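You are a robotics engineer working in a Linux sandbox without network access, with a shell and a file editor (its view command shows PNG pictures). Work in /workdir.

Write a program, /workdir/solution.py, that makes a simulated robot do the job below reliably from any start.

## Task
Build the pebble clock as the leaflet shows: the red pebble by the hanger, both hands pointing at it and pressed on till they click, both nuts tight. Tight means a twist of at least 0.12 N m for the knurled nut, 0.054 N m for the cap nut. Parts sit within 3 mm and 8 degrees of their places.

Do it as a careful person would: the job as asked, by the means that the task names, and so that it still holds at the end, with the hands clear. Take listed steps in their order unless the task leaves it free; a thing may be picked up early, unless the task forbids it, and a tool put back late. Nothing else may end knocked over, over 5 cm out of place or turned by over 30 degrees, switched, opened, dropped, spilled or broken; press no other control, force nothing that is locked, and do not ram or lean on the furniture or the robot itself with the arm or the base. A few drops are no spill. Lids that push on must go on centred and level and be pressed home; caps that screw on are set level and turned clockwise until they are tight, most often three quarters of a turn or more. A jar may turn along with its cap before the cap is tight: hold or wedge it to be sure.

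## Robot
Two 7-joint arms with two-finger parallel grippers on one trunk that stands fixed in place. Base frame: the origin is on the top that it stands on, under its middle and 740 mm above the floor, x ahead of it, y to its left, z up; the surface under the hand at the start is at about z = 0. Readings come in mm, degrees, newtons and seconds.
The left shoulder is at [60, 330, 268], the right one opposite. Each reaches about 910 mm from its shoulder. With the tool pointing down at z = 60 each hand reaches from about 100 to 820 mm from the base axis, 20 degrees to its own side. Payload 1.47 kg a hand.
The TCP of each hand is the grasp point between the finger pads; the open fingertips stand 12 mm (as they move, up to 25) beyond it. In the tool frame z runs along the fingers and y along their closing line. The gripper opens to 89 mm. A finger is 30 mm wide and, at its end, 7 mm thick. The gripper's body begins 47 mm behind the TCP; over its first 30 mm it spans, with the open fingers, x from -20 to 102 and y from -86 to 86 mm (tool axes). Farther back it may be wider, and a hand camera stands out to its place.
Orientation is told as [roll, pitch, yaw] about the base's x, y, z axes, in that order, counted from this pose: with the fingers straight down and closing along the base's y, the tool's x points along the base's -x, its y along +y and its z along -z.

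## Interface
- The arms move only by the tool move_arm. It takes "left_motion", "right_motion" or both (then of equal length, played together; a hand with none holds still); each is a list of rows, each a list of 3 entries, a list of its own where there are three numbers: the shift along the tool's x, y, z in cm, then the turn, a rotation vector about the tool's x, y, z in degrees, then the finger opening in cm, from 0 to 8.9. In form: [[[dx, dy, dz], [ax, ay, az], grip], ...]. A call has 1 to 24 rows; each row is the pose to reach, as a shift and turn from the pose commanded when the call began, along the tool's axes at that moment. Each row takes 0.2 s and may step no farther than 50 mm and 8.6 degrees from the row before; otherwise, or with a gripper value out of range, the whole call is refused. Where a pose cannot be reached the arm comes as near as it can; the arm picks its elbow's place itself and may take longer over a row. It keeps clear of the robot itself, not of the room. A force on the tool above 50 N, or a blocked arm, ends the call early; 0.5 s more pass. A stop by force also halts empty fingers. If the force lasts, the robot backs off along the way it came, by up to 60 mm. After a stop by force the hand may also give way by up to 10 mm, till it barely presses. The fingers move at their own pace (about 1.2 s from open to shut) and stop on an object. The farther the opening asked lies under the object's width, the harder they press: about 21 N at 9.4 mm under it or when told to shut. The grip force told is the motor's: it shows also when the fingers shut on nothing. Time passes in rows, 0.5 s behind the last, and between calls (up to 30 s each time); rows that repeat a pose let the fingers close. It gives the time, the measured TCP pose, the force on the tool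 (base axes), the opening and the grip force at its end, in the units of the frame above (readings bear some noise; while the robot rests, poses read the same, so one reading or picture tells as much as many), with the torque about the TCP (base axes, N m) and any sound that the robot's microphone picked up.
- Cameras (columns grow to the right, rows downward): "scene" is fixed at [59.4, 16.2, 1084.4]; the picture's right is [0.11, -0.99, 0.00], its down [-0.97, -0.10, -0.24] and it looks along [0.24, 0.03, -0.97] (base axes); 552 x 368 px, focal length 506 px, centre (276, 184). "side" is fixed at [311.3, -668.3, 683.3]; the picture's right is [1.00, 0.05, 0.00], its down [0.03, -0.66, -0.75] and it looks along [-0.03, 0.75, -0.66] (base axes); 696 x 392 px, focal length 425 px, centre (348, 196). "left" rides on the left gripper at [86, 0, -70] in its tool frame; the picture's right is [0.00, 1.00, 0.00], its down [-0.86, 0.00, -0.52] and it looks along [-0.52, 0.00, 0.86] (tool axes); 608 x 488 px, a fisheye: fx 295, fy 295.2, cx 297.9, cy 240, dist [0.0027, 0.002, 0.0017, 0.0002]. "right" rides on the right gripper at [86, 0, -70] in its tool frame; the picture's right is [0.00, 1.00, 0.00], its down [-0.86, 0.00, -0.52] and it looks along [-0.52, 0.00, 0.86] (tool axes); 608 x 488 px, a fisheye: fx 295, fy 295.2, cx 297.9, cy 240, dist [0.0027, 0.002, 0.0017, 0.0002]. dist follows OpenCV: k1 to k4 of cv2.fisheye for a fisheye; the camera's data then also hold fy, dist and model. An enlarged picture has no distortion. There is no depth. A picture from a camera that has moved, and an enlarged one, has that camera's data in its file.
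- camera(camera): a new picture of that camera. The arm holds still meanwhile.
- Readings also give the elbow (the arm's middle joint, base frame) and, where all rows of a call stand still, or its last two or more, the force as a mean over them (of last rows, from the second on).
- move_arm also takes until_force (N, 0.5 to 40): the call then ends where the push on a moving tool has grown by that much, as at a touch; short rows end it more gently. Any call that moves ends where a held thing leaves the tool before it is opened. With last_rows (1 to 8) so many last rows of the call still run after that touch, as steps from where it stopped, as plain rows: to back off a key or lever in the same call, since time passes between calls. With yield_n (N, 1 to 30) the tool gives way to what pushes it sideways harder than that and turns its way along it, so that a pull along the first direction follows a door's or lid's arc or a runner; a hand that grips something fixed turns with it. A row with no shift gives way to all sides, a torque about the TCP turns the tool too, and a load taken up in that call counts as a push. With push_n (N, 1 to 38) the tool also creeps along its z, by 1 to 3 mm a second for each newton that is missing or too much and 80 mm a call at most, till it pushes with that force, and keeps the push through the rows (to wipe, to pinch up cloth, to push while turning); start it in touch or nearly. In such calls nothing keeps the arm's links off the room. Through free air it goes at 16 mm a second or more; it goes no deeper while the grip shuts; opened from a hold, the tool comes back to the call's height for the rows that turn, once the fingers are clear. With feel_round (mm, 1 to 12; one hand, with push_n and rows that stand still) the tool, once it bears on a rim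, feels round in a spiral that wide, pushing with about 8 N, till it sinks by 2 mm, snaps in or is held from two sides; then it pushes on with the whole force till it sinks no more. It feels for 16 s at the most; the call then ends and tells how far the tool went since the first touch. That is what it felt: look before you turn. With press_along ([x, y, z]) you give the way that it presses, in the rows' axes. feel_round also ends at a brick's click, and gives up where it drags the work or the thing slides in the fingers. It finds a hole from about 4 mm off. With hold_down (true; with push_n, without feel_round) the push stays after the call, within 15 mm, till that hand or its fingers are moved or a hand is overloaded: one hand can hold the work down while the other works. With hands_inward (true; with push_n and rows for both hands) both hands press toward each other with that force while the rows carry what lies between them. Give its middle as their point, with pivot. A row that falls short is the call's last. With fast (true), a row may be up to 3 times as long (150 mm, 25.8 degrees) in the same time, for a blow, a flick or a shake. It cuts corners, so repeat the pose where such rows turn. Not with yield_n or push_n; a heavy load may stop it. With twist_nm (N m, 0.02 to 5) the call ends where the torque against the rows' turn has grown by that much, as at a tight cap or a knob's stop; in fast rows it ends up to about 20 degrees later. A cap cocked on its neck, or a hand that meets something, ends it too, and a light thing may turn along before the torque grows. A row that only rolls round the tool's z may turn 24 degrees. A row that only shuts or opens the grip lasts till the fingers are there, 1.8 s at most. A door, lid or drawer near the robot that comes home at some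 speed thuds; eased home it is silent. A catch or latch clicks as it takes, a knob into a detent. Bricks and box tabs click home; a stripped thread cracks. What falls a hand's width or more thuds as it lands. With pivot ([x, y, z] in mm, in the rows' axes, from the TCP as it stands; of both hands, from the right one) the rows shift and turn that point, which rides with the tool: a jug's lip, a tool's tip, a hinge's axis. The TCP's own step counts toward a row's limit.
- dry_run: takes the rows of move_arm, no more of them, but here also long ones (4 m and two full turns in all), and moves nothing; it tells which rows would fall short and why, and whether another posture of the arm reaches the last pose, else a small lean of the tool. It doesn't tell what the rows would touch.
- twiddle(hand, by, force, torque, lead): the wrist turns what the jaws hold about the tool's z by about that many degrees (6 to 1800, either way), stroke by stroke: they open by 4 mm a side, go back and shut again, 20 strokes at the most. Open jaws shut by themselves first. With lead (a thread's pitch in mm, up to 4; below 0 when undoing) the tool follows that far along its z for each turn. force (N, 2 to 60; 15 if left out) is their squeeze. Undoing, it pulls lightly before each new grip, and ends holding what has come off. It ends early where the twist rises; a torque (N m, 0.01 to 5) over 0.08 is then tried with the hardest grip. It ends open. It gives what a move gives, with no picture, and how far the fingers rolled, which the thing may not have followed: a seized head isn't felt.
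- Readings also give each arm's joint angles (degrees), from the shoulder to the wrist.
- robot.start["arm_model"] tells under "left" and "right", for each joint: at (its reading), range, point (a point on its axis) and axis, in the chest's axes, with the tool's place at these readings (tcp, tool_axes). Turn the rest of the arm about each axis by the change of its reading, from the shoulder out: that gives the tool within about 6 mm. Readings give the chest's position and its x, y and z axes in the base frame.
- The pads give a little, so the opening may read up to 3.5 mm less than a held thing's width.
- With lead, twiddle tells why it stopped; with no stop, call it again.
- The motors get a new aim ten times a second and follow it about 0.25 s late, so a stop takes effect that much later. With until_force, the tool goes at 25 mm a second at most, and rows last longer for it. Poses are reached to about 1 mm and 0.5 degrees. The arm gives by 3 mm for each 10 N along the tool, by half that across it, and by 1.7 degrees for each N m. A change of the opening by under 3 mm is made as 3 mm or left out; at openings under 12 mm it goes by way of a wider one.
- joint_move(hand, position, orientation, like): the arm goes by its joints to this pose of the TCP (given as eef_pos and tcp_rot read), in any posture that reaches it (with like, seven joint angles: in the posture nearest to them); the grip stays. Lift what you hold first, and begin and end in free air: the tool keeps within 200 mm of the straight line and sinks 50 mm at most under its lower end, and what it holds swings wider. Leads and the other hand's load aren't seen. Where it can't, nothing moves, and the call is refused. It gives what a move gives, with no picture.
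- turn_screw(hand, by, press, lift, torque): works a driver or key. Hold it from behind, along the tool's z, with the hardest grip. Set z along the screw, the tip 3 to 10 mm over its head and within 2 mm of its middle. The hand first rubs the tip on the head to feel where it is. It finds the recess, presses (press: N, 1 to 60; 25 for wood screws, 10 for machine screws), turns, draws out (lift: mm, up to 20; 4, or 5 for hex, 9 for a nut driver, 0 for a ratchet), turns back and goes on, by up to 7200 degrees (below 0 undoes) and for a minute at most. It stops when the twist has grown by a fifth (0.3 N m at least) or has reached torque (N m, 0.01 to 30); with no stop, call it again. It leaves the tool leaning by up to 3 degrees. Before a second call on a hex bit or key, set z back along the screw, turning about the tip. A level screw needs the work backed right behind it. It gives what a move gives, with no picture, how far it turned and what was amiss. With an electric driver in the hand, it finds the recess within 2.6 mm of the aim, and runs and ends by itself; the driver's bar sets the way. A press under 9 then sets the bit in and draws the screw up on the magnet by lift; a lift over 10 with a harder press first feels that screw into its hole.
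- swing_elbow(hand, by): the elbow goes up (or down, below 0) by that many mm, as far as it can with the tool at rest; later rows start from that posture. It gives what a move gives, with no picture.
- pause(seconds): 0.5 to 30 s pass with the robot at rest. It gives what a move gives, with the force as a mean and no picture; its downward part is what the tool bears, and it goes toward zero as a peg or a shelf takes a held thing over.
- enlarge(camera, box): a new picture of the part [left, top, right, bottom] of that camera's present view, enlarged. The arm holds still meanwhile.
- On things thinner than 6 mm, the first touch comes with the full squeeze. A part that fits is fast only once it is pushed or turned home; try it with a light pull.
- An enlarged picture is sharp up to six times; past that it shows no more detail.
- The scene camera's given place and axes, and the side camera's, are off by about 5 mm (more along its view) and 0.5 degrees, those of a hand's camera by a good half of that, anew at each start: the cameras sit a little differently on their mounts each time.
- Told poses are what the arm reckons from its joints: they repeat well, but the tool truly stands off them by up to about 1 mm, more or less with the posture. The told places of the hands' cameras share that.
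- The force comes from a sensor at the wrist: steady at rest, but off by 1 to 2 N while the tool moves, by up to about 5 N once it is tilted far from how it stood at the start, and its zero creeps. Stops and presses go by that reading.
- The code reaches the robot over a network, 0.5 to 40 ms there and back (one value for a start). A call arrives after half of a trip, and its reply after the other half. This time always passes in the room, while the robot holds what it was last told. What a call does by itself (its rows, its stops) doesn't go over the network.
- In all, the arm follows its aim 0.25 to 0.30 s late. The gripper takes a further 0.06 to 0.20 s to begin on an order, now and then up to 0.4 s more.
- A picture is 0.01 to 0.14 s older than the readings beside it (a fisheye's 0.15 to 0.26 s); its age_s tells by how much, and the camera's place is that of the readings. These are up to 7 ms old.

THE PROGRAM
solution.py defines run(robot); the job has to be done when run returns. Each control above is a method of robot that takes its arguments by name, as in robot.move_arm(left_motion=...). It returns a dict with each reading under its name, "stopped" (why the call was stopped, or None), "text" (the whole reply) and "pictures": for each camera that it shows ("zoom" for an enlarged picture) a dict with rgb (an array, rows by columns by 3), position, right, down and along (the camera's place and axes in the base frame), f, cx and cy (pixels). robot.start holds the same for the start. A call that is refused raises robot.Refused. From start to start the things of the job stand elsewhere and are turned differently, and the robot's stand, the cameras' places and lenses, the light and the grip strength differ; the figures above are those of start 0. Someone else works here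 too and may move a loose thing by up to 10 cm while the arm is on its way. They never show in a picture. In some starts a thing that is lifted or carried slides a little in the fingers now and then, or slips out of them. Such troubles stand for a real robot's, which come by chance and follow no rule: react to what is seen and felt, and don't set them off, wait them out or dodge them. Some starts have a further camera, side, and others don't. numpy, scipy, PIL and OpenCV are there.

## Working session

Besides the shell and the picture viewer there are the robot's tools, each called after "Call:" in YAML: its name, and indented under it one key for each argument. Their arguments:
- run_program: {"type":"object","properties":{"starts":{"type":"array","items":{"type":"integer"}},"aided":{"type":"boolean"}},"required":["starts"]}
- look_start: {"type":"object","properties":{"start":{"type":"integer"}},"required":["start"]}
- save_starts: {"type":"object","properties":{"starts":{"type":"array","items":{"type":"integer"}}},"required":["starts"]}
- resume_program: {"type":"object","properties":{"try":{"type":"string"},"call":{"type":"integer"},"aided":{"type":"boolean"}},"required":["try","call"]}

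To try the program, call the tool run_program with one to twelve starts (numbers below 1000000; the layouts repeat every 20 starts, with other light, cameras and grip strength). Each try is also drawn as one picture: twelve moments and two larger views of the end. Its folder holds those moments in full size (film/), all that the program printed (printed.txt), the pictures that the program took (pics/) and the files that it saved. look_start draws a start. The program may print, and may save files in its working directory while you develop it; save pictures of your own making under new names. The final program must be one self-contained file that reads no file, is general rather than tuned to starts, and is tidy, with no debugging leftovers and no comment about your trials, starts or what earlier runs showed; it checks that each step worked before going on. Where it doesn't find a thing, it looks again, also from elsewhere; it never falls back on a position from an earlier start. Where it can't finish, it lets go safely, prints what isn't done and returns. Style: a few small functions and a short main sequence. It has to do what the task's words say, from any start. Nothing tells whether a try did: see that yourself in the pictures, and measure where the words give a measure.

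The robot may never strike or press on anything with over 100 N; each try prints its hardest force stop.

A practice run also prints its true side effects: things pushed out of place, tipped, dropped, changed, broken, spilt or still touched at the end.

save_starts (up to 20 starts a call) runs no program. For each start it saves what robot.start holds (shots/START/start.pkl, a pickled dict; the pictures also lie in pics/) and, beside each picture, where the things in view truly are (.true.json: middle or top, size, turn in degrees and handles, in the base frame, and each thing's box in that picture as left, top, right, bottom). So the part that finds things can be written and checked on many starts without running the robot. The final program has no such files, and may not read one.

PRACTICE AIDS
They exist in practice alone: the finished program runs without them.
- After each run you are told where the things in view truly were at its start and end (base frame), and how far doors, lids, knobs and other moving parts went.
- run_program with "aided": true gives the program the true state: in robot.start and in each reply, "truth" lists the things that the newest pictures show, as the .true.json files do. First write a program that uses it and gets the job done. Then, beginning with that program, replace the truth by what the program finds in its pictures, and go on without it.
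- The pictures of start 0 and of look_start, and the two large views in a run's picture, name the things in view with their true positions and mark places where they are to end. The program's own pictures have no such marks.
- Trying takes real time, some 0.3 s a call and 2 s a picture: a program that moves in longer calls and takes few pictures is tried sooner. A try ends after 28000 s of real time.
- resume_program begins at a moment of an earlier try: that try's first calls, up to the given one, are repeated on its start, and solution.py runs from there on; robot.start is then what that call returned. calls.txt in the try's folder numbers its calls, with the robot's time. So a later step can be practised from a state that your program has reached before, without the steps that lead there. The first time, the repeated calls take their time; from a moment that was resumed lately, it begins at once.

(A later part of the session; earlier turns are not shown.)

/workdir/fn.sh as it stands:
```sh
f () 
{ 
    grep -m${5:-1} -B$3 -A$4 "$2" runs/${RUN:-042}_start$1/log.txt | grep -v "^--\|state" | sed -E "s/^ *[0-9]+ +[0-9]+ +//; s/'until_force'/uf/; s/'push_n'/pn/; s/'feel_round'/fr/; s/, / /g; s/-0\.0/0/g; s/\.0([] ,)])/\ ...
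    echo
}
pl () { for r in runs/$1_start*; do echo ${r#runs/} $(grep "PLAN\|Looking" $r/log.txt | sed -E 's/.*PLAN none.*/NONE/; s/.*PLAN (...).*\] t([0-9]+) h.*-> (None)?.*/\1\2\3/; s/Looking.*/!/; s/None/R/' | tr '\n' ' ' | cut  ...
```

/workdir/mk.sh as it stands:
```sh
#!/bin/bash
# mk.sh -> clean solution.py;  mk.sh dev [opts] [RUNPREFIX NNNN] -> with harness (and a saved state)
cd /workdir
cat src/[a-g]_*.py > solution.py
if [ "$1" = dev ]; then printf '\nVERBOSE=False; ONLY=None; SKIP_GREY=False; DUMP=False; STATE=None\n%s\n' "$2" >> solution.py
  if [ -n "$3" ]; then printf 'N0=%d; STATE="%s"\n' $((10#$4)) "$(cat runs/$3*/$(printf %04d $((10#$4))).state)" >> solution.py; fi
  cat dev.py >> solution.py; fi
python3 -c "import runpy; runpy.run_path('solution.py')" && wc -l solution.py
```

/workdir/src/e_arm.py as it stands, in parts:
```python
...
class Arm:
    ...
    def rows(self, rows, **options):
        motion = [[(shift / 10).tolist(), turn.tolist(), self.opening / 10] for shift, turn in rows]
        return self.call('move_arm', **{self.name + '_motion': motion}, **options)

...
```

```bash
cd /workdir && . ./fn.sh; pl 053; RUN=053 W=200 f 82 'route.*None' 3 6 3; ./mk.sh && cp -r src src_053
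```

```text
053_start162 knu0 hou90R hou0 min0
053_start82 knu0 hou90R hou0 min0
#258 l 8 {uf: 1.5} [451.5 363 27] [45 0 -152] F [-1.5 1.7 1.8] g9.1/28 [z8 t43 y-69] STOP7 touch
#259 l 1 {} [451.1 362.6 27.2] [45 0 -152] F [-1.7 1.1 2.2] g13.6/0 [z7 t35 y-68]
#261 l 1 {} [442.7 378 28.8] [45 0 -152] F [-1.5 1.3 1.2] g17.6/0 [z5 t0 y-67]
route l [406 447 108] [461 410 116] None
#263 l 3 {uf: 4} [374.4 415.3 152.1] [45 0 -152] F [-1.4 1.6 1.3] g88.8/0 [z5 t0 y-67]
locate dark [460 345 12] 3 l [('bla' 0 0.24) ('gre' 0 0.23) ('hou' 0.75 0.71)] -> hour h [457.1 350.5 4.9] t0 h23 | true d[-0.7 1.6 -0.1] t0 y-67 14s
PLAN hour h [457.1 350.5 4.9] t0 h23 l yaw 46 lean -10 roll 0 off 9 depth 2 w 14.9 hold 2 -> [0 0] [229 42 72] yaw 30 tip 10 t0 short 0 cost [31.6] 3.0s
inspect #277 hour h [457.1 350.5 4.9] t0 h23 n 95 sc 0.78 fill 0.88 OK ('d' [0.3 0.1 -0.1] [0 0 0]) | true d[-0.5 1.8 -0.3] t0 y-67.0
#281 l 3 {uf: 4} [460.5 353.7 28.9] [0 -10 46] F [0.6 0.3 -0.4] g23.7/0 [z5 t0 y-67]

1648 solution.py
```

Call:
run_program:
  starts: [212,213,214,215,216,217,218,219,220,221,222,223]

```text
start 212: the program ran to its end; ended at 1831 s after 948 calls; force stops 0; side effects: none; picture: runs/054_start212/film.png
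truly, at the start (base frame, mm): clock dial middle [307.0, 40.0, 33.0], turned -89.0 degrees; pegged pebble middle [350.0, -200.0, 24.0], turned -152.0 degrees; pegged pebble middle [264.0, 366.0, 23.0], turned 85.0 degrees; pegged pebble middle [264.0, 310.0, 23.0], turned -155.0 degrees; pegged pebble middle [350.0, -260.0, 24.0], turned 14.0 degrees; pegged pebble middle [264.0, 254.0, 23.0], turned 43.0 degrees; pegged pebble middle [320.0, 366.0, 23.0], turned -129.0 degrees; pegged pebble middle [398.0, -146.0, 22.0], turned -104.0 degrees; pegged pebble middle [320.0, 310.0, 23.0], turned -136.0 degrees; pegged pebble middle [320.0, 254.0, 23.0], turned 129.0 degrees; pegged pebble middle [454.0, -225.0, 14.0], turned -64.0 degrees; pegged pebble middle [376.0, 366.0, 23.0], turned 177.0 degrees; pegged pebble middle [376.0, 310.0, 23.0], turned -177.0 degrees; knurled nut middle [290.0, -208.0, 18.0], turned 90.0 degrees; hour hand middle [237.0, -116.0, 5.0], turned 69.0 degrees; minute hand middle [341.0, -368.0, 5.0], turned 157.0 degrees
truly, at the end (base frame, mm): clock dial middle [305.0, 39.0, 33.0], turned -89.0 degrees; pegged pebble middle [358.0, 41.0, 38.0], turned 179.0 degrees; pegged pebble middle [351.0, 6.0, 37.0], turned 131.0 degrees; pegged pebble middle [324.0, 99.0, 37.0], turned -155.0 degrees; pegged pebble middle [222.0, 38.0, 38.0], turned 14.0 degrees; pegged pebble middle [233.0, 3.0, 37.0], turned 45.0 degrees; pegged pebble middle [258.0, -20.0, 37.0], turned -114.0 degrees; pegged pebble middle [293.0, -28.0, 38.0], turned -103.0 degrees; pegged pebble middle [349.0, 75.0, 37.0], turned -100.0 degrees; pegged pebble middle [256.0, 97.0, 37.0], turned 128.0 degrees; pegged pebble middle [289.0, 107.0, 38.0], turned 11.0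 degrees; pegged pebble middle [232.0, 72.0, 37.0], turned 162.0 degrees; pegged pebble middle [325.0, -19.0, 37.0], turned -177.0 degrees; knurled nut middle [290.0, 39.0, 38.0], turned 86.0 degrees; hour hand middle [306.0, 39.0, 48.0], turned -89.0 degrees; minute hand middle [314.0, 39.0, 57.0], turned -90.0 degrees
Looking again: the black pebble was not found
The clock is built.

start 213: the program ran to its end; ended at 1532 s after 787 calls; force stops 0; side effects: none; picture: runs/054_start213/film.png
truly, at the start (base frame, mm): clock dial middle [294.0, 50.0, 33.0], turned -87.0 degrees; pegged pebble middle [372.0, -209.0, 24.0], turned -147.0 degrees; pegged pebble middle [264.0, 366.0, 23.0], turned 85.0 degrees; pegged pebble middle [264.0, 310.0, 23.0], turned -155.0 degrees; pegged pebble middle [377.0, -269.0, 24.0], turned 19.0 degrees; pegged pebble middle [264.0, 254.0, 23.0], turned 43.0 degrees; pegged pebble middle [320.0, 366.0, 23.0], turned -129.0 degrees; pegged pebble middle [423.0, -110.0, 14.0], turned 2.0 degrees; pegged pebble middle [320.0, 310.0, 23.0], turned -136.0 degrees; pegged pebble middle [320.0, 254.0, 23.0], turned 129.0 degrees; pegged pebble middle [434.0, -263.0, 24.0], turned -92.0 degrees; pegged pebble middle [376.0, 366.0, 23.0], turned 177.0 degrees; pegged pebble middle [376.0, 310.0, 23.0], turned -177.0 degrees; knurled nut middle [313.0, -223.0, 18.0], turned 95.0 degrees; hour hand middle [108.0, -129.0, 5.0], turned 154.0 degrees; minute hand middle [175.0, -240.0, 5.0], turned 34.0 degrees
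truly, at the end (base frame, mm): clock dial middle [292.0, 46.0, 33.0], turned -87.0 degrees; pegged pebble middle [344.0, 48.0, 38.0], turned -169.0 degrees; pegged pebble middle [217.0, 76.0, 37.0], turned -34.0 degrees; pegged pebble middle [240.0, 102.0, 37.0], turned -140.0 degrees; pegged pebble middle [281.0, -23.0, 38.0], turned 19.0 degrees; pegged pebble middle [338.0, 13.0, 37.0], turned 49.0 degrees; pegged pebble middle [219.0, 9.0, 37.0], turned -94.0 degrees; pegged pebble middle [209.0, 41.0, 38.0], turned 2.0 degrees; pegged pebble middle [335.0, 83.0, 37.0], turned -133.0 degrees; pegged pebble middle [246.0, -15.0, 37.0], turned 133.0 degrees; pegged pebble middle [274.0, 114.0, 38.0], turned -92.0 degrees; pegged pebble middle [315.0, -11.0, 37.0], turned 168.0 degrees; pegged pebble middle [308.0, 106.0, 37.0], turned 127.0 degrees; knurled nut middle [277.0, 45.0, 38.0], turned 90.0 degrees; hour hand middle [293.0, 45.0, 48.0], turned -88.0 degrees; minute hand middle [301.0, 46.0, 57.0], turned -86.0 degrees
The clock is built.

start 214: the program ran to its end; ended at 1470 s after 785 calls; force stops 0; side effects: none; picture: runs/054_start214/film.png
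truly, at the start (base frame, mm): clock dial middle [326.0, 31.0, 33.0], turned 8.0 degrees; pegged pebble middle [350.0, -200.0, 24.0], turned -152.0 degrees; pegged pebble middle [264.0, 366.0, 23.0], turned 85.0 degrees; pegged pebble middle [264.0, 310.0, 23.0], turned -155.0 degrees; pegged pebble middle [350.0, -260.0, 24.0], turned 14.0 degrees; pegged pebble middle [264.0, 254.0, 23.0], turned 43.0 degrees; pegged pebble middle [320.0, 366.0, 23.0], turned -129.0 degrees; pegged pebble middle [465.0, -179.0, 14.0], turned -19.0 degrees; pegged pebble middle [320.0, 310.0, 23.0], turned -136.0 degrees; pegged pebble middle [320.0, 254.0, 23.0], turned 129.0 degrees; pegged pebble middle [446.0, -266.0, 14.0], turned -90.0 degrees; pegged pebble middle [376.0, 366.0, 23.0], turned 177.0 degrees; pegged pebble middle [376.0, 310.0, 23.0], turned -177.0 degrees; knurled nut middle [290.0, -208.0, 18.0], turned 90.0 degrees; hour hand middle [242.0, -160.0, 13.0], turned -1.0 degrees; minute hand middle [268.0, -430.0, 5.0], turned -173.0 degrees
truly, at the end (base frame, mm): clock dial middle [326.0, 31.0, 33.0], turned 8.0 degrees; pegged pebble middle [318.0, 84.0, 38.0], turned -106.0 degrees; pegged pebble middle [304.0, -46.0, 37.0], turned 95.0 degrees; pegged pebble middle [265.0, 42.0, 37.0], turned -153.0 degrees; pegged pebble middle [260.0, 7.0, 38.0], turned 14.0 degrees; pegged pebble middle [392.0, -9.0, 37.0], turned 48.0 degrees; pegged pebble middle [274.0, -25.0, 37.0], turned -93.0 degrees; pegged pebble middle [395.0, 26.0, 38.0], turned 40.0 degrees; pegged pebble middle [381.0, 59.0, 37.0], turned -88.0 degrees; pegged pebble middle [353.0, 80.0, 37.0], turned 130.0 degrees; pegged pebble middle [338.0, -49.0, 38.0], turned -45.0 degrees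; pegged pebble middle [286.0, 70.0, 37.0], turned 163.0 degrees; pegged pebble middle [371.0, -36.0, 37.0], turned 174.0 degrees; knurled nut middle [328.0, 17.0, 38.0], turned 108.0 degrees; hour hand middle [326.0, 32.0, 48.0], turned 8.0 degrees; minute hand middle [325.0, 40.0, 57.0], turned 8.0 degrees
The clock is built.

start 215: the program ran to its end; ended at 1488 s after 791 calls; force stops 0; side effects: none; picture: runs/054_start215/film.png
truly, at the start (base frame, mm): clock dial middle [317.0, 50.0, 33.0], turned -88.0 degrees; pegged pebble middle [260.0, -123.0, 14.0], turned 41.0 degrees; pegged pebble middle [264.0, 366.0, 23.0], turned 85.0 degrees; pegged pebble middle [264.0, 310.0, 23.0], turned -155.0 degrees; pegged pebble middle [344.0, -275.0, 24.0], turned 16.0 degrees; pegged pebble middle [264.0, 254.0, 23.0], turned 43.0 degrees; pegged pebble middle [320.0, 366.0, 23.0], turned -129.0 degrees; pegged pebble middle [438.0, -163.0, 14.0], turned -158.0 degrees; pegged pebble middle [320.0, 310.0, 23.0], turned -136.0 degrees; pegged pebble middle [320.0, 254.0, 23.0], turned 129.0 degrees; pegged pebble middle [483.0, -250.0, 14.0], turned -47.0 degrees; pegged pebble middle [376.0, 366.0, 23.0], turned 177.0 degrees; pegged pebble middle [376.0, 310.0, 23.0], turned -177.0 degrees; knurled nut middle [283.0, -225.0, 18.0], turned 92.0 degrees; hour hand middle [158.0, -108.0, 5.0], turned 116.0 degrees; minute hand middle [203.0, -361.0, 10.0], turned -10.0 degrees
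truly, at the end (base frame, mm): clock dial middle [317.0, 50.0, 33.0], turned -88.0 degrees; pegged pebble middle [371.0, 51.0, 38.0], turned 39.0 degrees; pegged pebble middle [362.0, 17.0, 37.0], turned 160.0 degrees; pegged pebble middle [267.0, 107.0, 37.0], turned -156.0 degrees; pegged pebble middle [234.0, 48.0, 38.0], turned 16.0 degrees; pegged pebble middle [361.0, 85.0, 37.0], turned 44.0 degrees; pegged pebble middle [244.0, 14.0, 37.0], turned -95.0 degrees; pegged pebble middle [302.0, 118.0, 38.0], turned -158.0 degrees; pegged pebble middle [338.0, -9.0, 37.0], turned 167.0 degrees; pegged pebble middle [270.0, -10.0, 37.0], turned 129.0 degrees; pegged pebble middle [305.0, -18.0, 38.0], turned -47.0 degrees; pegged pebble middle [243.0, 83.0, 37.0], turned 164.0 degrees; pegged pebble middle [335.0, 109.0, 37.0], turned 108.0 degrees; knurled nut middle [303.0, 49.0, 38.0], turned 97.0 degrees; hour hand middle [318.0, 50.0, 48.0], turned -89.0 degrees; minute hand middle [326.0, 51.0, 57.0], turned -85.0 degrees
The clock is built.

start 216: the program ran to its end; ended at 1675 s after 903 calls; force stops 0; side effects: none; picture: runs/054_start216/film.png
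truly, at the start (base frame, mm): clock dial middle [333.0, 68.0, 33.0], turned -88.0 degrees; pegged pebble middle [351.0, -215.0, 24.0], turned -149.0 degrees; pegged pebble middle [264.0, 366.0, 23.0], turned 85.0 degrees; pegged pebble middle [264.0, 310.0, 23.0], turned -155.0 degrees; pegged pebble middle [354.0, -275.0, 24.0], turned 17.0 degrees; pegged pebble middle [264.0, 254.0, 23.0], turned 43.0 degrees; pegged pebble middle [320.0, 366.0, 23.0], turned -129.0 degrees; pegged pebble middle [467.0, -73.0, 10.0], turned -81.0 degrees; pegged pebble middle [320.0, 310.0, 23.0], turned -136.0 degrees; pegged pebble middle [320.0, 254.0, 23.0], turned 129.0 degrees; pegged pebble middle [458.0, -253.0, 14.0], turned 51.0 degrees; pegged pebble middle [376.0, 366.0, 23.0], turned 177.0 degrees; pegged pebble middle [376.0, 310.0, 23.0], turned -177.0 degrees; knurled nut middle [292.0, -226.0, 18.0], turned 93.0 degrees; hour hand middle [154.0, -77.0, 5.0], turned -66.0 degrees; minute hand middle [254.0, -357.0, 10.0], turned 12.0 degrees
truly, at the end (base frame, mm): clock dial middle [333.0, 68.0, 33.0], turned -88.0 degrees; pegged pebble middle [386.0, 70.0, 38.0], turned -178.0 degrees; pegged pebble middle [377.0, 103.0, 37.0], turned 55.0 degrees; pegged pebble middle [282.0, 125.0, 37.0], turned -178.0 degrees; pegged pebble middle [317.0, 135.0, 38.0], turned -41.0 degrees; pegged pebble middle [379.0, 35.0, 37.0], turned 49.0 degrees; pegged pebble middle [258.0, 99.0, 37.0], turned -130.0 degrees; pegged pebble middle [322.0, -1.0, 38.0], turned -91.0 degrees; pegged pebble middle [351.0, 127.0, 37.0], turned -136.0 degrees; pegged pebble middle [287.0, 8.0, 37.0], turned 135.0 degrees; pegged pebble middle [251.0, 65.0, 38.0], turned 50.0 degrees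; pegged pebble middle [262.0, 32.0, 37.0], turned 176.0 degrees; pegged pebble middle [355.0, 10.0, 37.0], turned 173.0 degrees; knurled nut middle [319.0, 67.0, 38.0], turned 92.0 degrees; hour hand middle [334.0, 68.0, 48.0], turned -88.0 degrees; minute hand middle [342.0, 67.0, 57.0], turned -90.0 degrees
The clock is built.

start 217: the program ran to its end; ended at 1495 s after 783 calls; force stops 0; side effects: none; picture: runs/054_start217/film.png
truly, at the start (base frame, mm): clock dial middle [298.0, 44.0, 33.0], turned -94.0 degrees; pegged pebble middle [349.0, -200.0, 24.0], turned -152.0 degrees; pegged pebble middle [264.0, 366.0, 23.0], turned 85.0 degrees; pegged pebble middle [264.0, 310.0, 23.0], turned -155.0 degrees; pegged pebble middle [349.0, -260.0, 24.0], turned 14.0 degrees; pegged pebble middle [264.0, 254.0, 23.0], turned 43.0 degrees; pegged pebble middle [320.0, 366.0, 23.0], turned -129.0 degrees; pegged pebble middle [470.0, -119.0, 14.0], turned -160.0 degrees; pegged pebble middle [320.0, 310.0, 23.0], turned -136.0 degrees; pegged pebble middle [320.0, 254.0, 23.0], turned 129.0 degrees; pegged pebble middle [463.0, -294.0, 9.0], turned 124.0 degrees; pegged pebble middle [376.0, 366.0, 23.0], turned 177.0 degrees; pegged pebble middle [376.0, 310.0, 23.0], turned -177.0 degrees; knurled nut middle [290.0, -208.0, 18.0], turned 90.0 degrees; hour hand middle [130.0, -171.0, 5.0], turned 141.0 degrees; minute hand middle [255.0, -302.0, 13.0], turned -90.0 degrees
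truly, at the end (base frame, mm): clock dial middle [297.0, 45.0, 33.0], turned -94.0 degrees; pegged pebble middle [350.0, 41.0, 38.0], turned 180.0 degrees; pegged pebble middle [253.0, 107.0, 37.0], turned 177.0 degrees; pegged pebble middle [338.0, 7.0, 37.0], turned -81.0 degrees; pegged pebble middle [278.0, -22.0, 38.0], turned 13.0 degrees; pegged pebble middle [226.0, 83.0, 37.0], turned 49.0 degrees; pegged pebble middle [221.0, 16.0, 37.0], turned -143.0 degrees; pegged pebble middle [216.0, 50.0, 38.0], turned -145.0 degrees; pegged pebble middle [244.0, -10.0, 37.0], turned -136.0 degrees; pegged pebble middle [321.0, 102.0, 37.0], turned 133.0 degrees; pegged pebble middle [288.0, 113.0, 38.0], turned 108.0 degrees; pegged pebble middle [344.0, 76.0, 37.0], turned 177.0 degrees; pegged pebble middle [312.0, -14.0, 37.0], turned 163.0 degrees; knurled nut middle [283.0, 46.0, 38.0], turned 91.0 degrees; hour hand middle [298.0, 45.0, 48.0], turned -93.0 degrees; minute hand middle [306.0, 42.0, 57.0], turned -100.0 degrees
The clock is built.

start 218: the program ran to its end; ended at 1448 s after 759 calls; force stops 0; side effects: none; picture: runs/054_start218/film.png
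truly, at the start (base frame, mm): clock dial middle [318.0, 14.0, 33.0], turned -90.0 degrees; pegged pebble middle [349.0, -250.0, 24.0], turned -152.0 degrees; pegged pebble middle [264.0, 316.0, 23.0], turned 85.0 degrees; pegged pebble middle [264.0, 260.0, 23.0], turned -155.0 degrees; pegged pebble middle [349.0, -310.0, 24.0], turned 14.0 degrees; pegged pebble middle [264.0, 204.0, 23.0], turned 43.0 degrees; pegged pebble middle [320.0, 316.0, 23.0], turned -129.0 degrees; pegged pebble middle [441.0, -190.0, 14.0], turned 98.0 degrees; pegged pebble middle [320.0, 260.0, 23.0], turned -136.0 degrees; pegged pebble middle [320.0, 204.0, 23.0], turned 129.0 degrees; pegged pebble middle [463.0, -299.0, 14.0], turned -172.0 degrees; pegged pebble middle [376.0, 316.0, 23.0], turned 177.0 degrees; pegged pebble middle [376.0, 260.0, 23.0], turned -177.0 degrees; knurled nut middle [290.0, -258.0, 18.0], turned 90.0 degrees; hour hand middle [161.0, -167.0, 5.0], turned -52.0 degrees; minute hand middle [252.0, -436.0, 5.0], turned 80.0 degrees
truly, at the end (base frame, mm): clock dial middle [317.0, 13.0, 33.0], turned -90.0 degrees; pegged pebble middle [370.0, 14.0, 38.0], turned 178.0 degrees; pegged pebble middle [268.0, -46.0, 37.0], turned 85.0 degrees; pegged pebble middle [243.0, 47.0, 37.0], turned -152.0 degrees; pegged pebble middle [301.0, 81.0, 38.0], turned -46.0 degrees; pegged pebble middle [361.0, -21.0, 37.0], turned 47.0 degrees; pegged pebble middle [360.0, 48.0, 37.0], turned -128.0 degrees; pegged pebble middle [302.0, -55.0, 38.0], turned 99.0 degrees; pegged pebble middle [244.0, -21.0, 37.0], turned -101.0 degrees; pegged pebble middle [337.0, 72.0, 37.0], turned 115.0 degrees; pegged pebble middle [235.0, 14.0, 38.0], turned -172.0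 degrees; pegged pebble middle [268.0, 73.0, 37.0], turned -180.0 degrees; pegged pebble middle [336.0, -46.0, 37.0], turned 168.0 degrees; knurled nut middle [302.0, 13.0, 38.0], turned 88.0 degrees; hour hand middle [317.0, 14.0, 48.0], turned -89.0 degrees; minute hand middle [325.0, 14.0, 57.0], turned -89.0 degrees
The clock is built.

start 219: the program ran to its end; ended at 1578 s after 837 calls; force stops 0; side effects: none; picture: runs/054_start219/film.png
truly, at the start (base frame, mm): clock dial middle [317.0, 106.0, 33.0], turned 173.0 degrees; pegged pebble middle [298.0, -156.0, 17.0], turned 62.0 degrees; pegged pebble middle [264.0, 416.0, 23.0], turned 85.0 degrees; pegged pebble middle [264.0, 360.0, 23.0], turned -155.0 degrees; pegged pebble middle [330.0, -205.0, 24.0], turned 12.0 degrees; pegged pebble middle [264.0, 304.0, 23.0], turned 43.0 degrees; pegged pebble middle [320.0, 416.0, 23.0], turned -129.0 degrees; pegged pebble middle [464.0, -126.0, 14.0], turned -74.0 degrees; pegged pebble middle [320.0, 360.0, 23.0], turned -136.0 degrees; pegged pebble middle [320.0, 304.0, 23.0], turned 129.0 degrees; pegged pebble middle [387.0, -207.0, 24.0], turned -99.0 degrees; pegged pebble middle [376.0, 416.0, 23.0], turned 177.0 degrees; pegged pebble middle [376.0, 360.0, 23.0], turned -177.0 degrees; knurled nut middle [271.0, -151.0, 18.0], turned 93.0 degrees; hour hand middle [189.0, -101.0, 13.0], turned -114.0 degrees; minute hand middle [278.0, -337.0, 5.0], turned 93.0 degrees
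truly, at the end (base frame, mm): clock dial middle [316.0, 107.0, 33.0], turned 173.0 degrees; pegged pebble middle [310.0, 54.0, 38.0], turned 43.0 degrees; pegged pebble middle [344.0, 59.0, 37.0], turned -102.0 degrees; pegged pebble middle [277.0, 67.0, 37.0], turned -154.0 degrees; pegged pebble middle [325.0, 188.0, 38.0], turned 87.0 degrees; pegged pebble middle [256.0, 93.0, 37.0], turned 50.0 degrees; pegged pebble middle [372.0, 80.0, 37.0], turned -156.0 degrees; pegged pebble middle [250.0, 130.0, 38.0], turned -46.0 degrees; pegged pebble middle [379.0, 148.0, 37.0], turned -130.0 degrees; pegged pebble middle [290.0, 183.0, 37.0], turned 130.0 degrees; pegged pebble middle [385.0, 113.0, 38.0], turned -144.0 degrees; pegged pebble middle [262.0, 161.0, 37.0], turned 177.0 degrees; pegged pebble middle [357.0, 176.0, 37.0], turned -85.0 degrees; knurled nut middle [317.0, 121.0, 38.0], turned 89.0 degrees; hour hand middle [316.0, 106.0, 48.0], turned 174.0 degrees; minute hand middle [315.0, 98.0, 57.0], turned 174.0 degrees
The clock is built.

start 220: the program ran to its end; ended at 1739 s after 907 calls; force stops 0; side effects: none; picture: runs/054_start220/film.png
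truly, at the start (base frame, mm): clock dial middle [315.0, 71.0, 33.0], turned -95.0 degrees; pegged pebble middle [360.0, -212.0, 24.0], turned -168.0 degrees; pegged pebble middle [264.0, 366.0, 23.0], turned 85.0 degrees; pegged pebble middle [264.0, 310.0, 23.0], turned -155.0 degrees; pegged pebble middle [300.0, -285.0, 17.0], turned 76.0 degrees; pegged pebble middle [264.0, 254.0, 23.0], turned 43.0 degrees; pegged pebble middle [320.0, 366.0, 23.0], turned -129.0 degrees; pegged pebble middle [402.0, -136.0, 14.0], turned -154.0 degrees; pegged pebble middle [320.0, 310.0, 23.0], turned -136.0 degrees; pegged pebble middle [320.0, 254.0, 23.0], turned 129.0 degrees; pegged pebble middle [399.0, -284.0, 24.0], turned -113.0 degrees; pegged pebble middle [376.0, 366.0, 23.0], turned 177.0 degrees; pegged pebble middle [376.0, 310.0, 23.0], turned -177.0 degrees; knurled nut middle [300.0, -203.0, 18.0], turned 74.0 degrees; hour hand middle [229.0, -96.0, 5.0], turned -125.0 degrees; minute hand middle [214.0, -297.0, 15.0], turned -55.0 degrees
truly, at the end (base frame, mm): clock dial middle [315.0, 70.0, 33.0], turned -95.0 degrees; pegged pebble middle [367.0, 66.0, 38.0], turned -168.0 degrees; pegged pebble middle [262.0, 16.0, 37.0], turned 55.0 degrees; pegged pebble middle [361.0, 101.0, 37.0], turned -170.0 degrees; pegged pebble middle [294.0, 4.0, 38.0], turned 19.0 degrees; pegged pebble middle [239.0, 42.0, 37.0], turned 51.0 degrees; pegged pebble middle [355.0, 32.0, 37.0], turned 156.0 degrees; pegged pebble middle [307.0, 139.0, 38.0], turned -129.0 degrees; pegged pebble middle [271.0, 133.0, 37.0], turned -136.0 degrees; pegged pebble middle [330.0, 10.0, 37.0], turned 128.0 degrees; pegged pebble middle [233.0, 78.0, 38.0], turned -143.0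 degrees; pegged pebble middle [244.0, 110.0, 37.0], turned 117.0 degrees; pegged pebble middle [339.0, 127.0, 37.0], turned -63.0 degrees; knurled nut middle [300.0, 71.0, 38.0], turned 73.0 degrees; hour hand middle [315.0, 70.0, 48.0], turned -94.0 degrees; minute hand middle [323.0, 71.0, 57.0], turned -91.0 degrees
Looking again: the dial has moved
The clock is built.

start 221: the program ran to its end; ended at 1684 s after 882 calls; force stops 0; side effects: none; picture: runs/054_start221/film.png
truly, at the start (base frame, mm): clock dial middle [228.0, 94.0, 33.0], turned 70.0 degrees; pegged pebble middle [311.0, -72.0, 14.0], turned -39.0 degrees; pegged pebble middle [214.0, 416.0, 23.0], turned 85.0 degrees; pegged pebble middle [214.0, 360.0, 23.0], turned -155.0 degrees; pegged pebble middle [299.0, -210.0, 24.0], turned 14.0 degrees; pegged pebble middle [214.0, 304.0, 23.0], turned 43.0 degrees; pegged pebble middle [270.0, 416.0, 23.0], turned -129.0 degrees; pegged pebble middle [393.0, -159.0, 14.0], turned 136.0 degrees; pegged pebble middle [270.0, 360.0, 23.0], turned -136.0 degrees; pegged pebble middle [270.0, 304.0, 23.0], turned 129.0 degrees; pegged pebble middle [405.0, -235.0, 14.0], turned 7.0 degrees; pegged pebble middle [326.0, 416.0, 23.0], turned 177.0 degrees; pegged pebble middle [326.0, 360.0, 23.0], turned -177.0 degrees; knurled nut middle [240.0, -158.0, 18.0], turned 90.0 degrees; hour hand middle [228.0, -106.0, 13.0], turned -26.0 degrees; minute hand middle [228.0, -322.0, 5.0], turned 127.0 degrees
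truly, at the end (base frame, mm): clock dial middle [229.0, 93.0, 33.0], turned 70.0 degrees; pegged pebble middle [178.0, 112.0, 38.0], turned 119.0 degrees; pegged pebble middle [295.0, 131.0, 37.0], turned 41.0 degrees; pegged pebble middle [254.0, 21.0, 37.0], turned 70.0 degrees; pegged pebble middle [306.0, 64.0, 38.0], turned 13.0 degrees; pegged pebble middle [230.0, 155.0, 37.0], turned 43.0 degrees; pegged pebble middle [310.0, 100.0, 37.0], turned 170.0 degrees; pegged pebble middle [220.0, 24.0, 38.0], turned 151.0 degrees; pegged pebble middle [285.0, 36.0, 37.0], turned -108.0 degrees; pegged pebble middle [191.0, 44.0, 37.0], turned 129.0 degrees; pegged pebble middle [265.0, 153.0, 38.0], turned 66.0 degrees; pegged pebble middle [198.0, 141.0, 37.0], turned -178.0 degrees; pegged pebble middle [176.0, 77.0, 37.0], turned -177.0 degrees; knurled nut middle [242.0, 88.0, 38.0], turned 86.0 degrees; hour hand middle [228.0, 94.0, 48.0], turned 69.0 degrees; minute hand middle [221.0, 96.0, 57.0], turned 70.0 degrees
The clock is built.

start 222: the program ran to its end; ended at 1620 s after 831 calls; force stops 0; side effects: none; picture: runs/054_start222/film.png
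truly, at the start (base frame, mm): clock dial middle [237.0, 38.0, 33.0], turned -82.0 degrees; pegged pebble middle [299.0, -200.0, 24.0], turned -152.0 degrees; pegged pebble middle [217.0, 367.0, 23.0], turned 85.0 degrees; pegged pebble middle [216.0, 311.0, 23.0], turned -156.0 degrees; pegged pebble middle [299.0, -260.0, 24.0], turned 14.0 degrees; pegged pebble middle [216.0, 255.0, 23.0], turned 42.0 degrees; pegged pebble middle [273.0, 366.0, 23.0], turned -130.0 degrees; pegged pebble middle [321.0, -154.0, 22.0], turned -167.0 degrees; pegged pebble middle [272.0, 310.0, 23.0], turned -137.0 degrees; pegged pebble middle [272.0, 254.0, 23.0], turned 128.0 degrees; pegged pebble middle [430.0, -249.0, 14.0], turned -26.0 degrees; pegged pebble middle [329.0, 366.0, 23.0], turned 176.0 degrees; pegged pebble middle [328.0, 310.0, 23.0], turned -178.0 degrees; knurled nut middle [240.0, -208.0, 18.0], turned 90.0 degrees; hour hand middle [185.0, -123.0, 6.0], turned -2.0 degrees; minute hand middle [184.0, -389.0, 5.0], turned 136.0 degrees
truly, at the end (base frame, mm): clock dial middle [234.0, 41.0, 33.0], turned -83.0 degrees; pegged pebble middle [285.0, 49.0, 38.0], turned -166.0 degrees; pegged pebble middle [260.0, -14.0, 37.0], turned -36.0 degrees; pegged pebble middle [178.0, 94.0, 37.0], turned -142.0 degrees; pegged pebble middle [227.0, -28.0, 38.0], turned 13.0 degrees; pegged pebble middle [274.0, 81.0, 37.0], turned 44.0 degrees; pegged pebble middle [245.0, 102.0, 37.0], turned -162.0 degrees; pegged pebble middle [211.0, 108.0, 38.0], turned -152.0 degrees; pegged pebble middle [282.0, 13.0, 37.0], turned -134.0 degrees; pegged pebble middle [194.0, -22.0, 37.0], turned 130.0 degrees; pegged pebble middle [152.0, 31.0, 38.0], turned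 7.0 degrees; pegged pebble middle [166.0, -1.0, 37.0], turned 173.0 degrees; pegged pebble middle [156.0, 66.0, 37.0], turned -8.0 degrees; knurled nut middle [219.0, 40.0, 38.0], turned 95.0 degrees; hour hand middle [234.0, 41.0, 48.0], turned -84.0 degrees; minute hand middle [242.0, 43.0, 57.0], turned -83.0 degrees
The clock is built.

start 223: the program ran to its end; ended at 1505 s after 821 calls; force stops 0; side effects: none; picture: runs/054_start223/film.png
truly, at the start (base frame, mm): clock dial middle [341.0, 68.0, 33.0], turned -95.0 degrees; pegged pebble middle [341.0, -223.0, 24.0], turned -157.0 degrees; pegged pebble middle [264.0, 366.0, 23.0], turned 85.0 degrees; pegged pebble middle [264.0, 310.0, 23.0], turned -155.0 degrees; pegged pebble middle [336.0, -282.0, 24.0], turned 9.0 degrees; pegged pebble middle [264.0, 254.0, 23.0], turned 43.0 degrees; pegged pebble middle [320.0, 366.0, 23.0], turned -129.0 degrees; pegged pebble middle [417.0, -111.0, 14.0], turned 42.0 degrees; pegged pebble middle [320.0, 310.0, 23.0], turned -136.0 degrees; pegged pebble middle [320.0, 254.0, 23.0], turned 129.0 degrees; pegged pebble middle [480.0, -230.0, 14.0], turned 42.0 degrees; pegged pebble middle [376.0, 366.0, 23.0], turned 177.0 degrees; pegged pebble middle [376.0, 310.0, 23.0], turned -177.0 degrees; knurled nut middle [281.0, -226.0, 18.0], turned 86.0 degrees; hour hand middle [227.0, -155.0, 13.0], turned -60.0 degrees; minute hand middle [244.0, -332.0, 13.0], turned -96.0 degrees
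truly, at the end (base frame, mm): clock dial middle [341.0, 69.0, 33.0], turned -95.0 degrees; pegged pebble middle [394.0, 64.0, 38.0], turned -127.0 degrees; pegged pebble middle [383.0, 31.0, 37.0], turned 79.0 degrees; pegged pebble middle [298.0, 131.0, 37.0], turned -157.0 degrees; pegged pebble middle [321.0, 2.0, 38.0], turned 25.0 degrees; pegged pebble middle [266.0, 40.0, 37.0], turned 46.0 degrees; pegged pebble middle [271.0, 109.0, 37.0], turned -157.0 degrees; pegged pebble middle [259.0, 76.0, 38.0], turned 28.0 degrees; pegged pebble middle [388.0, 99.0, 37.0], turned -136.0 degrees; pegged pebble middle [365.0, 126.0, 37.0], turned 132.0 degrees; pegged pebble middle [332.0, 137.0, 38.0], turned 102.0 degrees; pegged pebble middle [356.0, 9.0, 37.0], turned 117.0 degrees; pegged pebble middle [287.0, 14.0, 37.0], turned -81.0 degrees; knurled nut middle [327.0, 70.0, 38.0], turned 86.0 degrees; hour hand middle [342.0, 69.0, 48.0], turned -95.0 degrees; minute hand middle [350.0, 67.0, 57.0], turned -98.0 degrees
The clock is built.
```

```bash
cd /workdir && cp solution.py solution_054.py && ls runs/054_start217 runs/054_start217/film && cat runs/054_start217/printed.txt && python3 - <<'E'
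import glob,cv2,numpy as np
ims=[]
for s in range(212,224):
    Z=sorted(glob.glob(f'runs/054_start{s}/pics/*_zoom.png'),key=lambda f:int(f.split('/')[-1].split('_')[0]))
    # last close view before the final survey (8 wide views)
    im=cv2.resize(cv2.imread(Z[-9]),(400,400)); cv2.putText(im,str(s),(5,25),0,.8,(0,0,255),2); ims.append(im)
cv2.imwrite('/tmp/m.png',np.vstack([np.hstack(ims[i:i+4]) for i in (0,4,8)]))
E
```

```text
runs/054_start217:
calls.txt
film
film.png
pics
printed.txt
solution.py

runs/054_start217/film:
00_0s.png
01_35s.png
02_88s.png
03_128s.png
04_185s.png
05_294s.png
06_446s.png
07_745s.png
08_874s.png
09_1026s.png
10_1263s.png
11_1495s.png
The clock is built.
```

View /tmp/m.png

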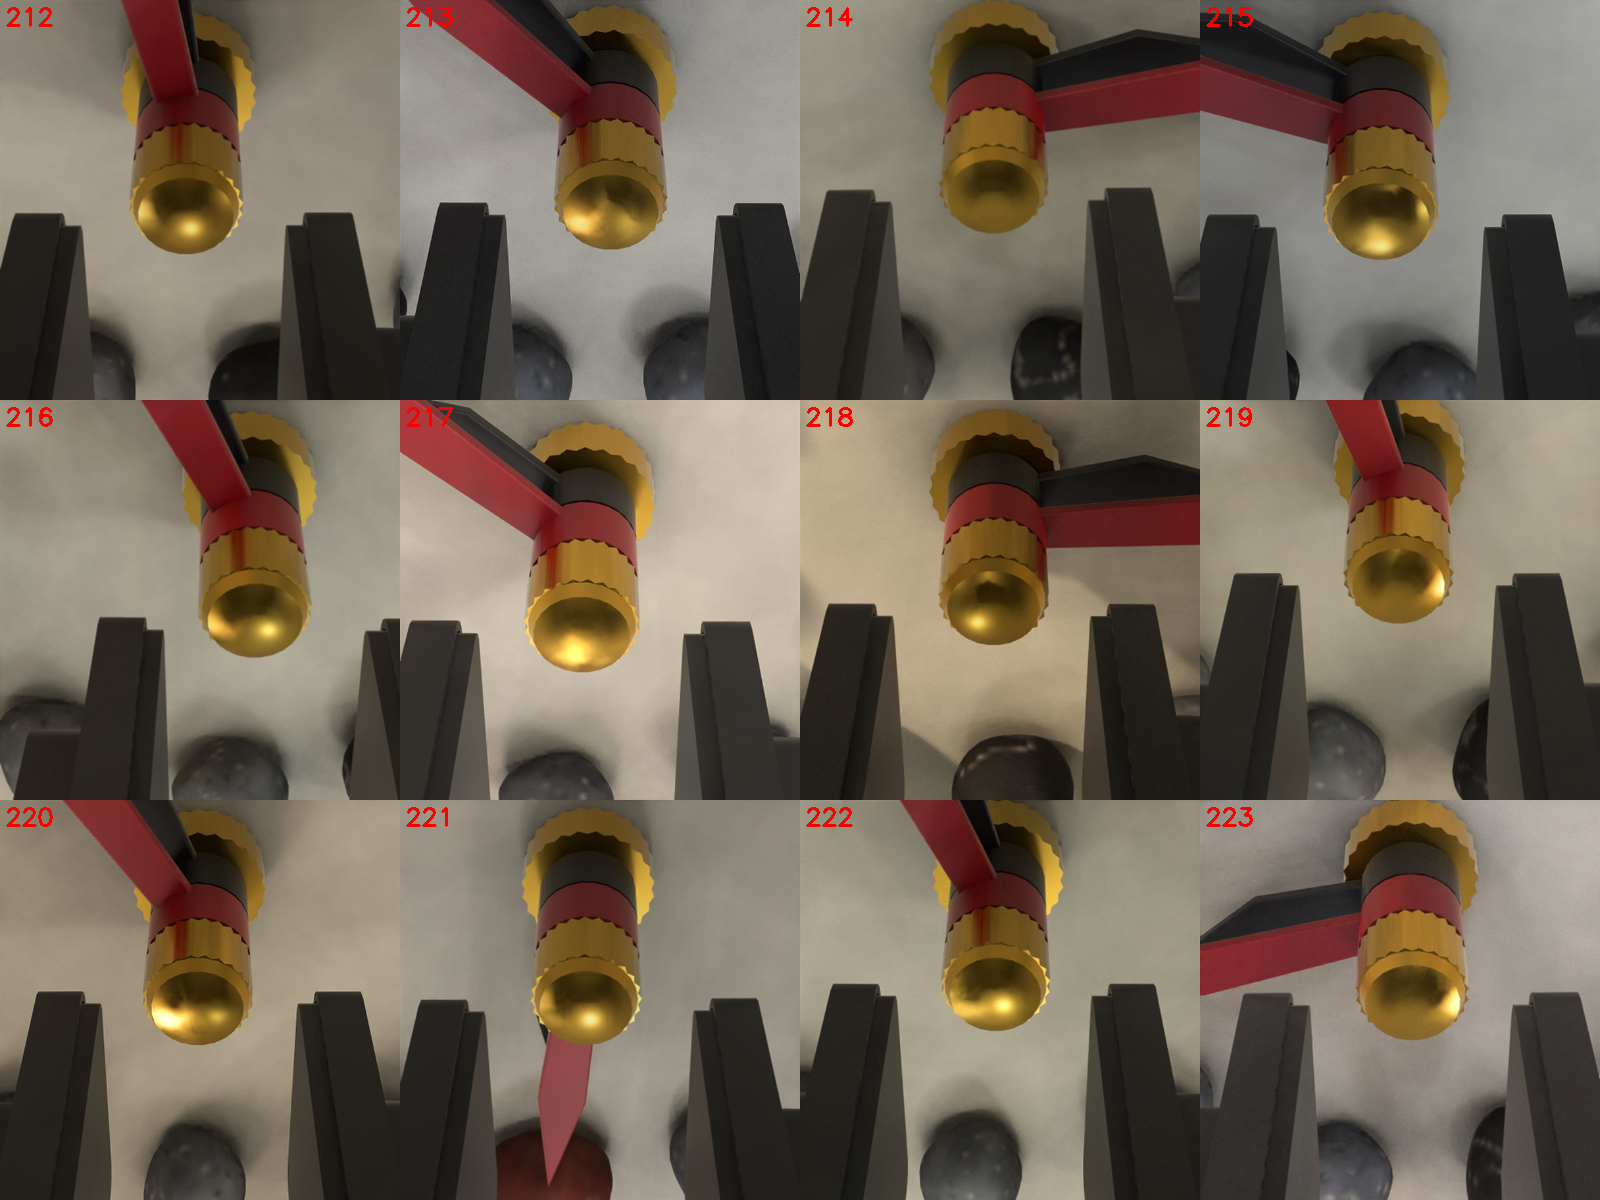

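View /workdir/runs/054_start217/film.png

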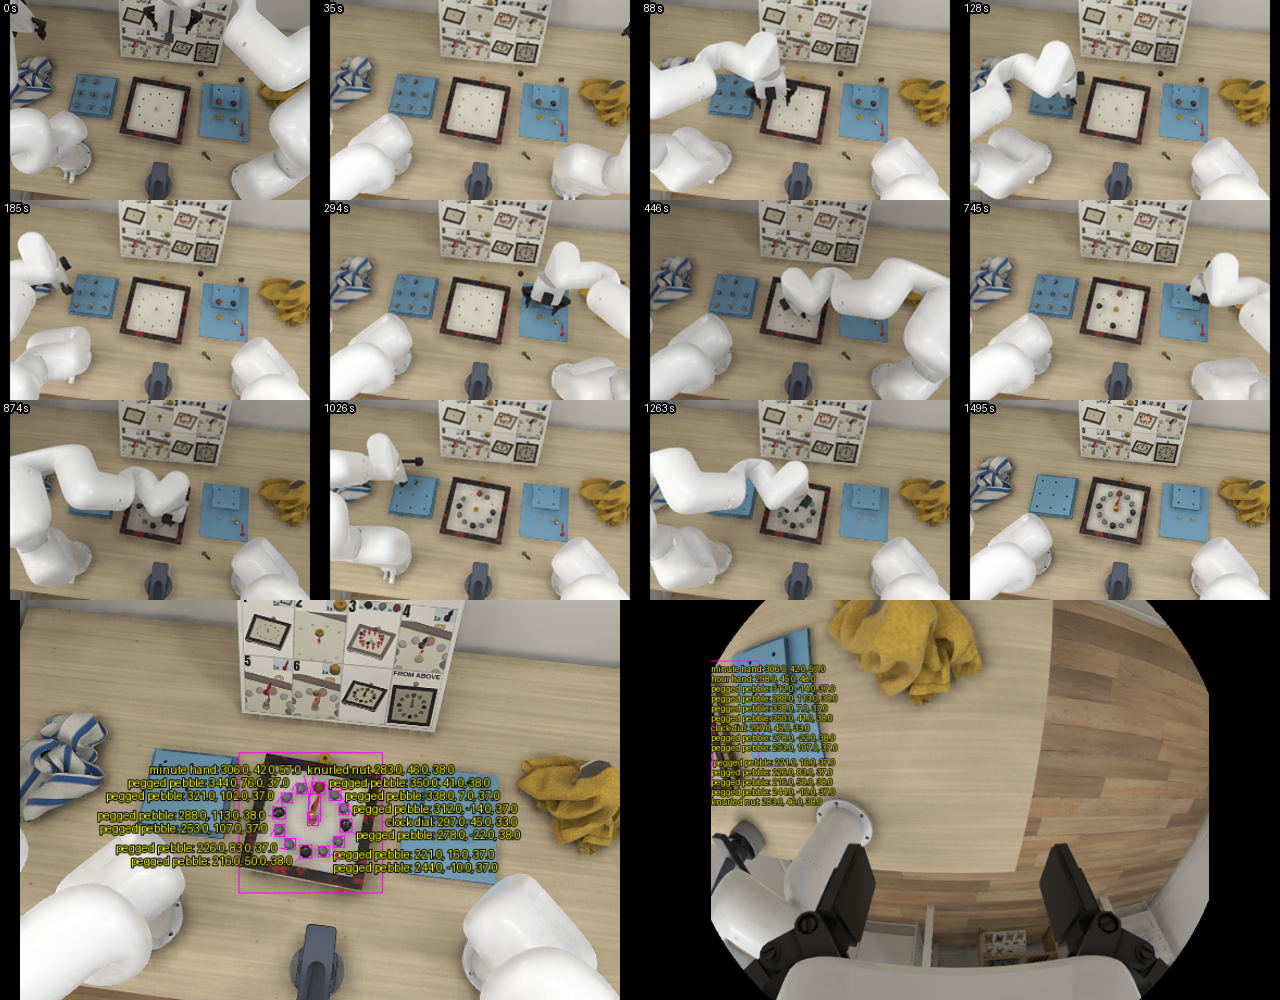

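```bash
cd /workdir && ./mk.sh dev "ONLY=lambda s:'pebble' not in s[0]; SKIP_GREY=True; STOP=9"; python3 - <<'E'
import glob,cv2,numpy as np
Z=sorted(glob.glob(f'runs/054_start217/pics/*_zoom.png'),key=lambda f:int(f.split('/')[-1].split('_')[0]))
ims=[]
for f in Z[-20:-8]:
    im=cv2.resize(cv2.imread(f),(400,400)); cv2.putText(im,f.split('/')[-1][:4],(5,25),0,.8,(0,0,255),2); ims.append(im)
cv2.imwrite('/tmp/m.png',np.vstack([np.hstack(ims[i:i+4]) for i in (0,4,8)]))
E
tail -110 runs/054_start217/calls.txt | tr '\n' ';' | sed 's/move_arm/m/g'
```

```text
1784 solution.py
674 1194.6 s m;675 1195.8 s m;676 1197.0 s m;677 1198.7 s m;678 1199.5 s m;679 1200.5 s m;680 1201.6 s m;681 1202.8 s m;682 1204.0 s m;683 1205.1 s m;684 1206.7 s m;685 1208.3 s m;686 1209.3 s m;687 1213.1 s m;688 1214.0 s m;689 1215.2 s m;690 1216.4 s m;691 1217.6 s m;692 1217.6 s enlarge;693 1219.4 s m;694 1220.6 s m;695 1221.8 s m;696 1222.7 s m;697 1223.9 s m;698 1223.9 s enlarge;699 1225.8 s m;700 1227.1 s m;701 1228.7 s m;702 1230.3 s m;703 1231.4 s m;704 1232.6 s m;705 1232.6 s enlarge;706 1232.7 s enlarge;707 1239.3 s joint_move;708 1240.5 s pause;709 1242.1 s m;710 1245.3 s joint_move;711 1247.2 s m;712 1247.3 s enlarge;713 1248.5 s m;714 1249.7 s m;715 1250.9 s m;716 1252.0 s m;717 1255.3 s m;718 1256.5 s m;719 1259.8 s m;720 1262.2 s joint_move;721 1263.3 s pause;722 1263.4 s enlarge;723 1263.5 s enlarge;724 1264.8 s m;725 1266.0 s m;726 1267.1 s m;727 1268.3 s m;728 1270.1 s m;729 1270.8 s m;730 1271.8 s m;731 1273.0 s m;732 1274.2 s m;733 1275.3 s m;734 1276.5 s m;735 1278.0 s m;736 1279.5 s m;737 1309.6 s twiddle;738 1310.8 s m;739 1312.0 s m;740 1313.1 s m;741 1314.3 s m;742 1354.6 s twiddle;743 1355.8 s m;744 1394.4 s twiddle;745 1395.5 s m;746 1396.7 s m;747 1397.9 s m;748 1399.0 s m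;749 1444.8 s twiddle;750 1445.6 s m;751 1446.8 s m;752 1446.8 s enlarge;753 1446.9 s enlarge;754 1449.5 s m;755 1452.7 s joint_move;756 1453.8 s pause;757 1453.9 s enlarge;758 1456.6 s joint_move;759 1457.8 s pause;760 1457.8 s enlarge;761 1459.9 s joint_move;762 1461.1 s pause;763 1461.1 s enlarge;764 1463.7 s joint_move;765 1464.8 s pause;766 1464.9 s enlarge;767 1470.3 s joint_move;768 1471.4 s pause;769 1473.8 s m;770 1476.6 s joint_move;771 1477.7 s pause;772 1477.8 s enlarge;773 1480.0 s joint_move;774 1481.1 s pause;775 1481.2 s enlarge;776 1484.1 s joint_move;777 1485.2 s pause;778 1485.2 s enlarge;779 1487.2 s joint_move;780 1488.4 s pause;781 1488.4 s enlarge;782 1493.7 s joint_move;783 1494.8 s pause;
```

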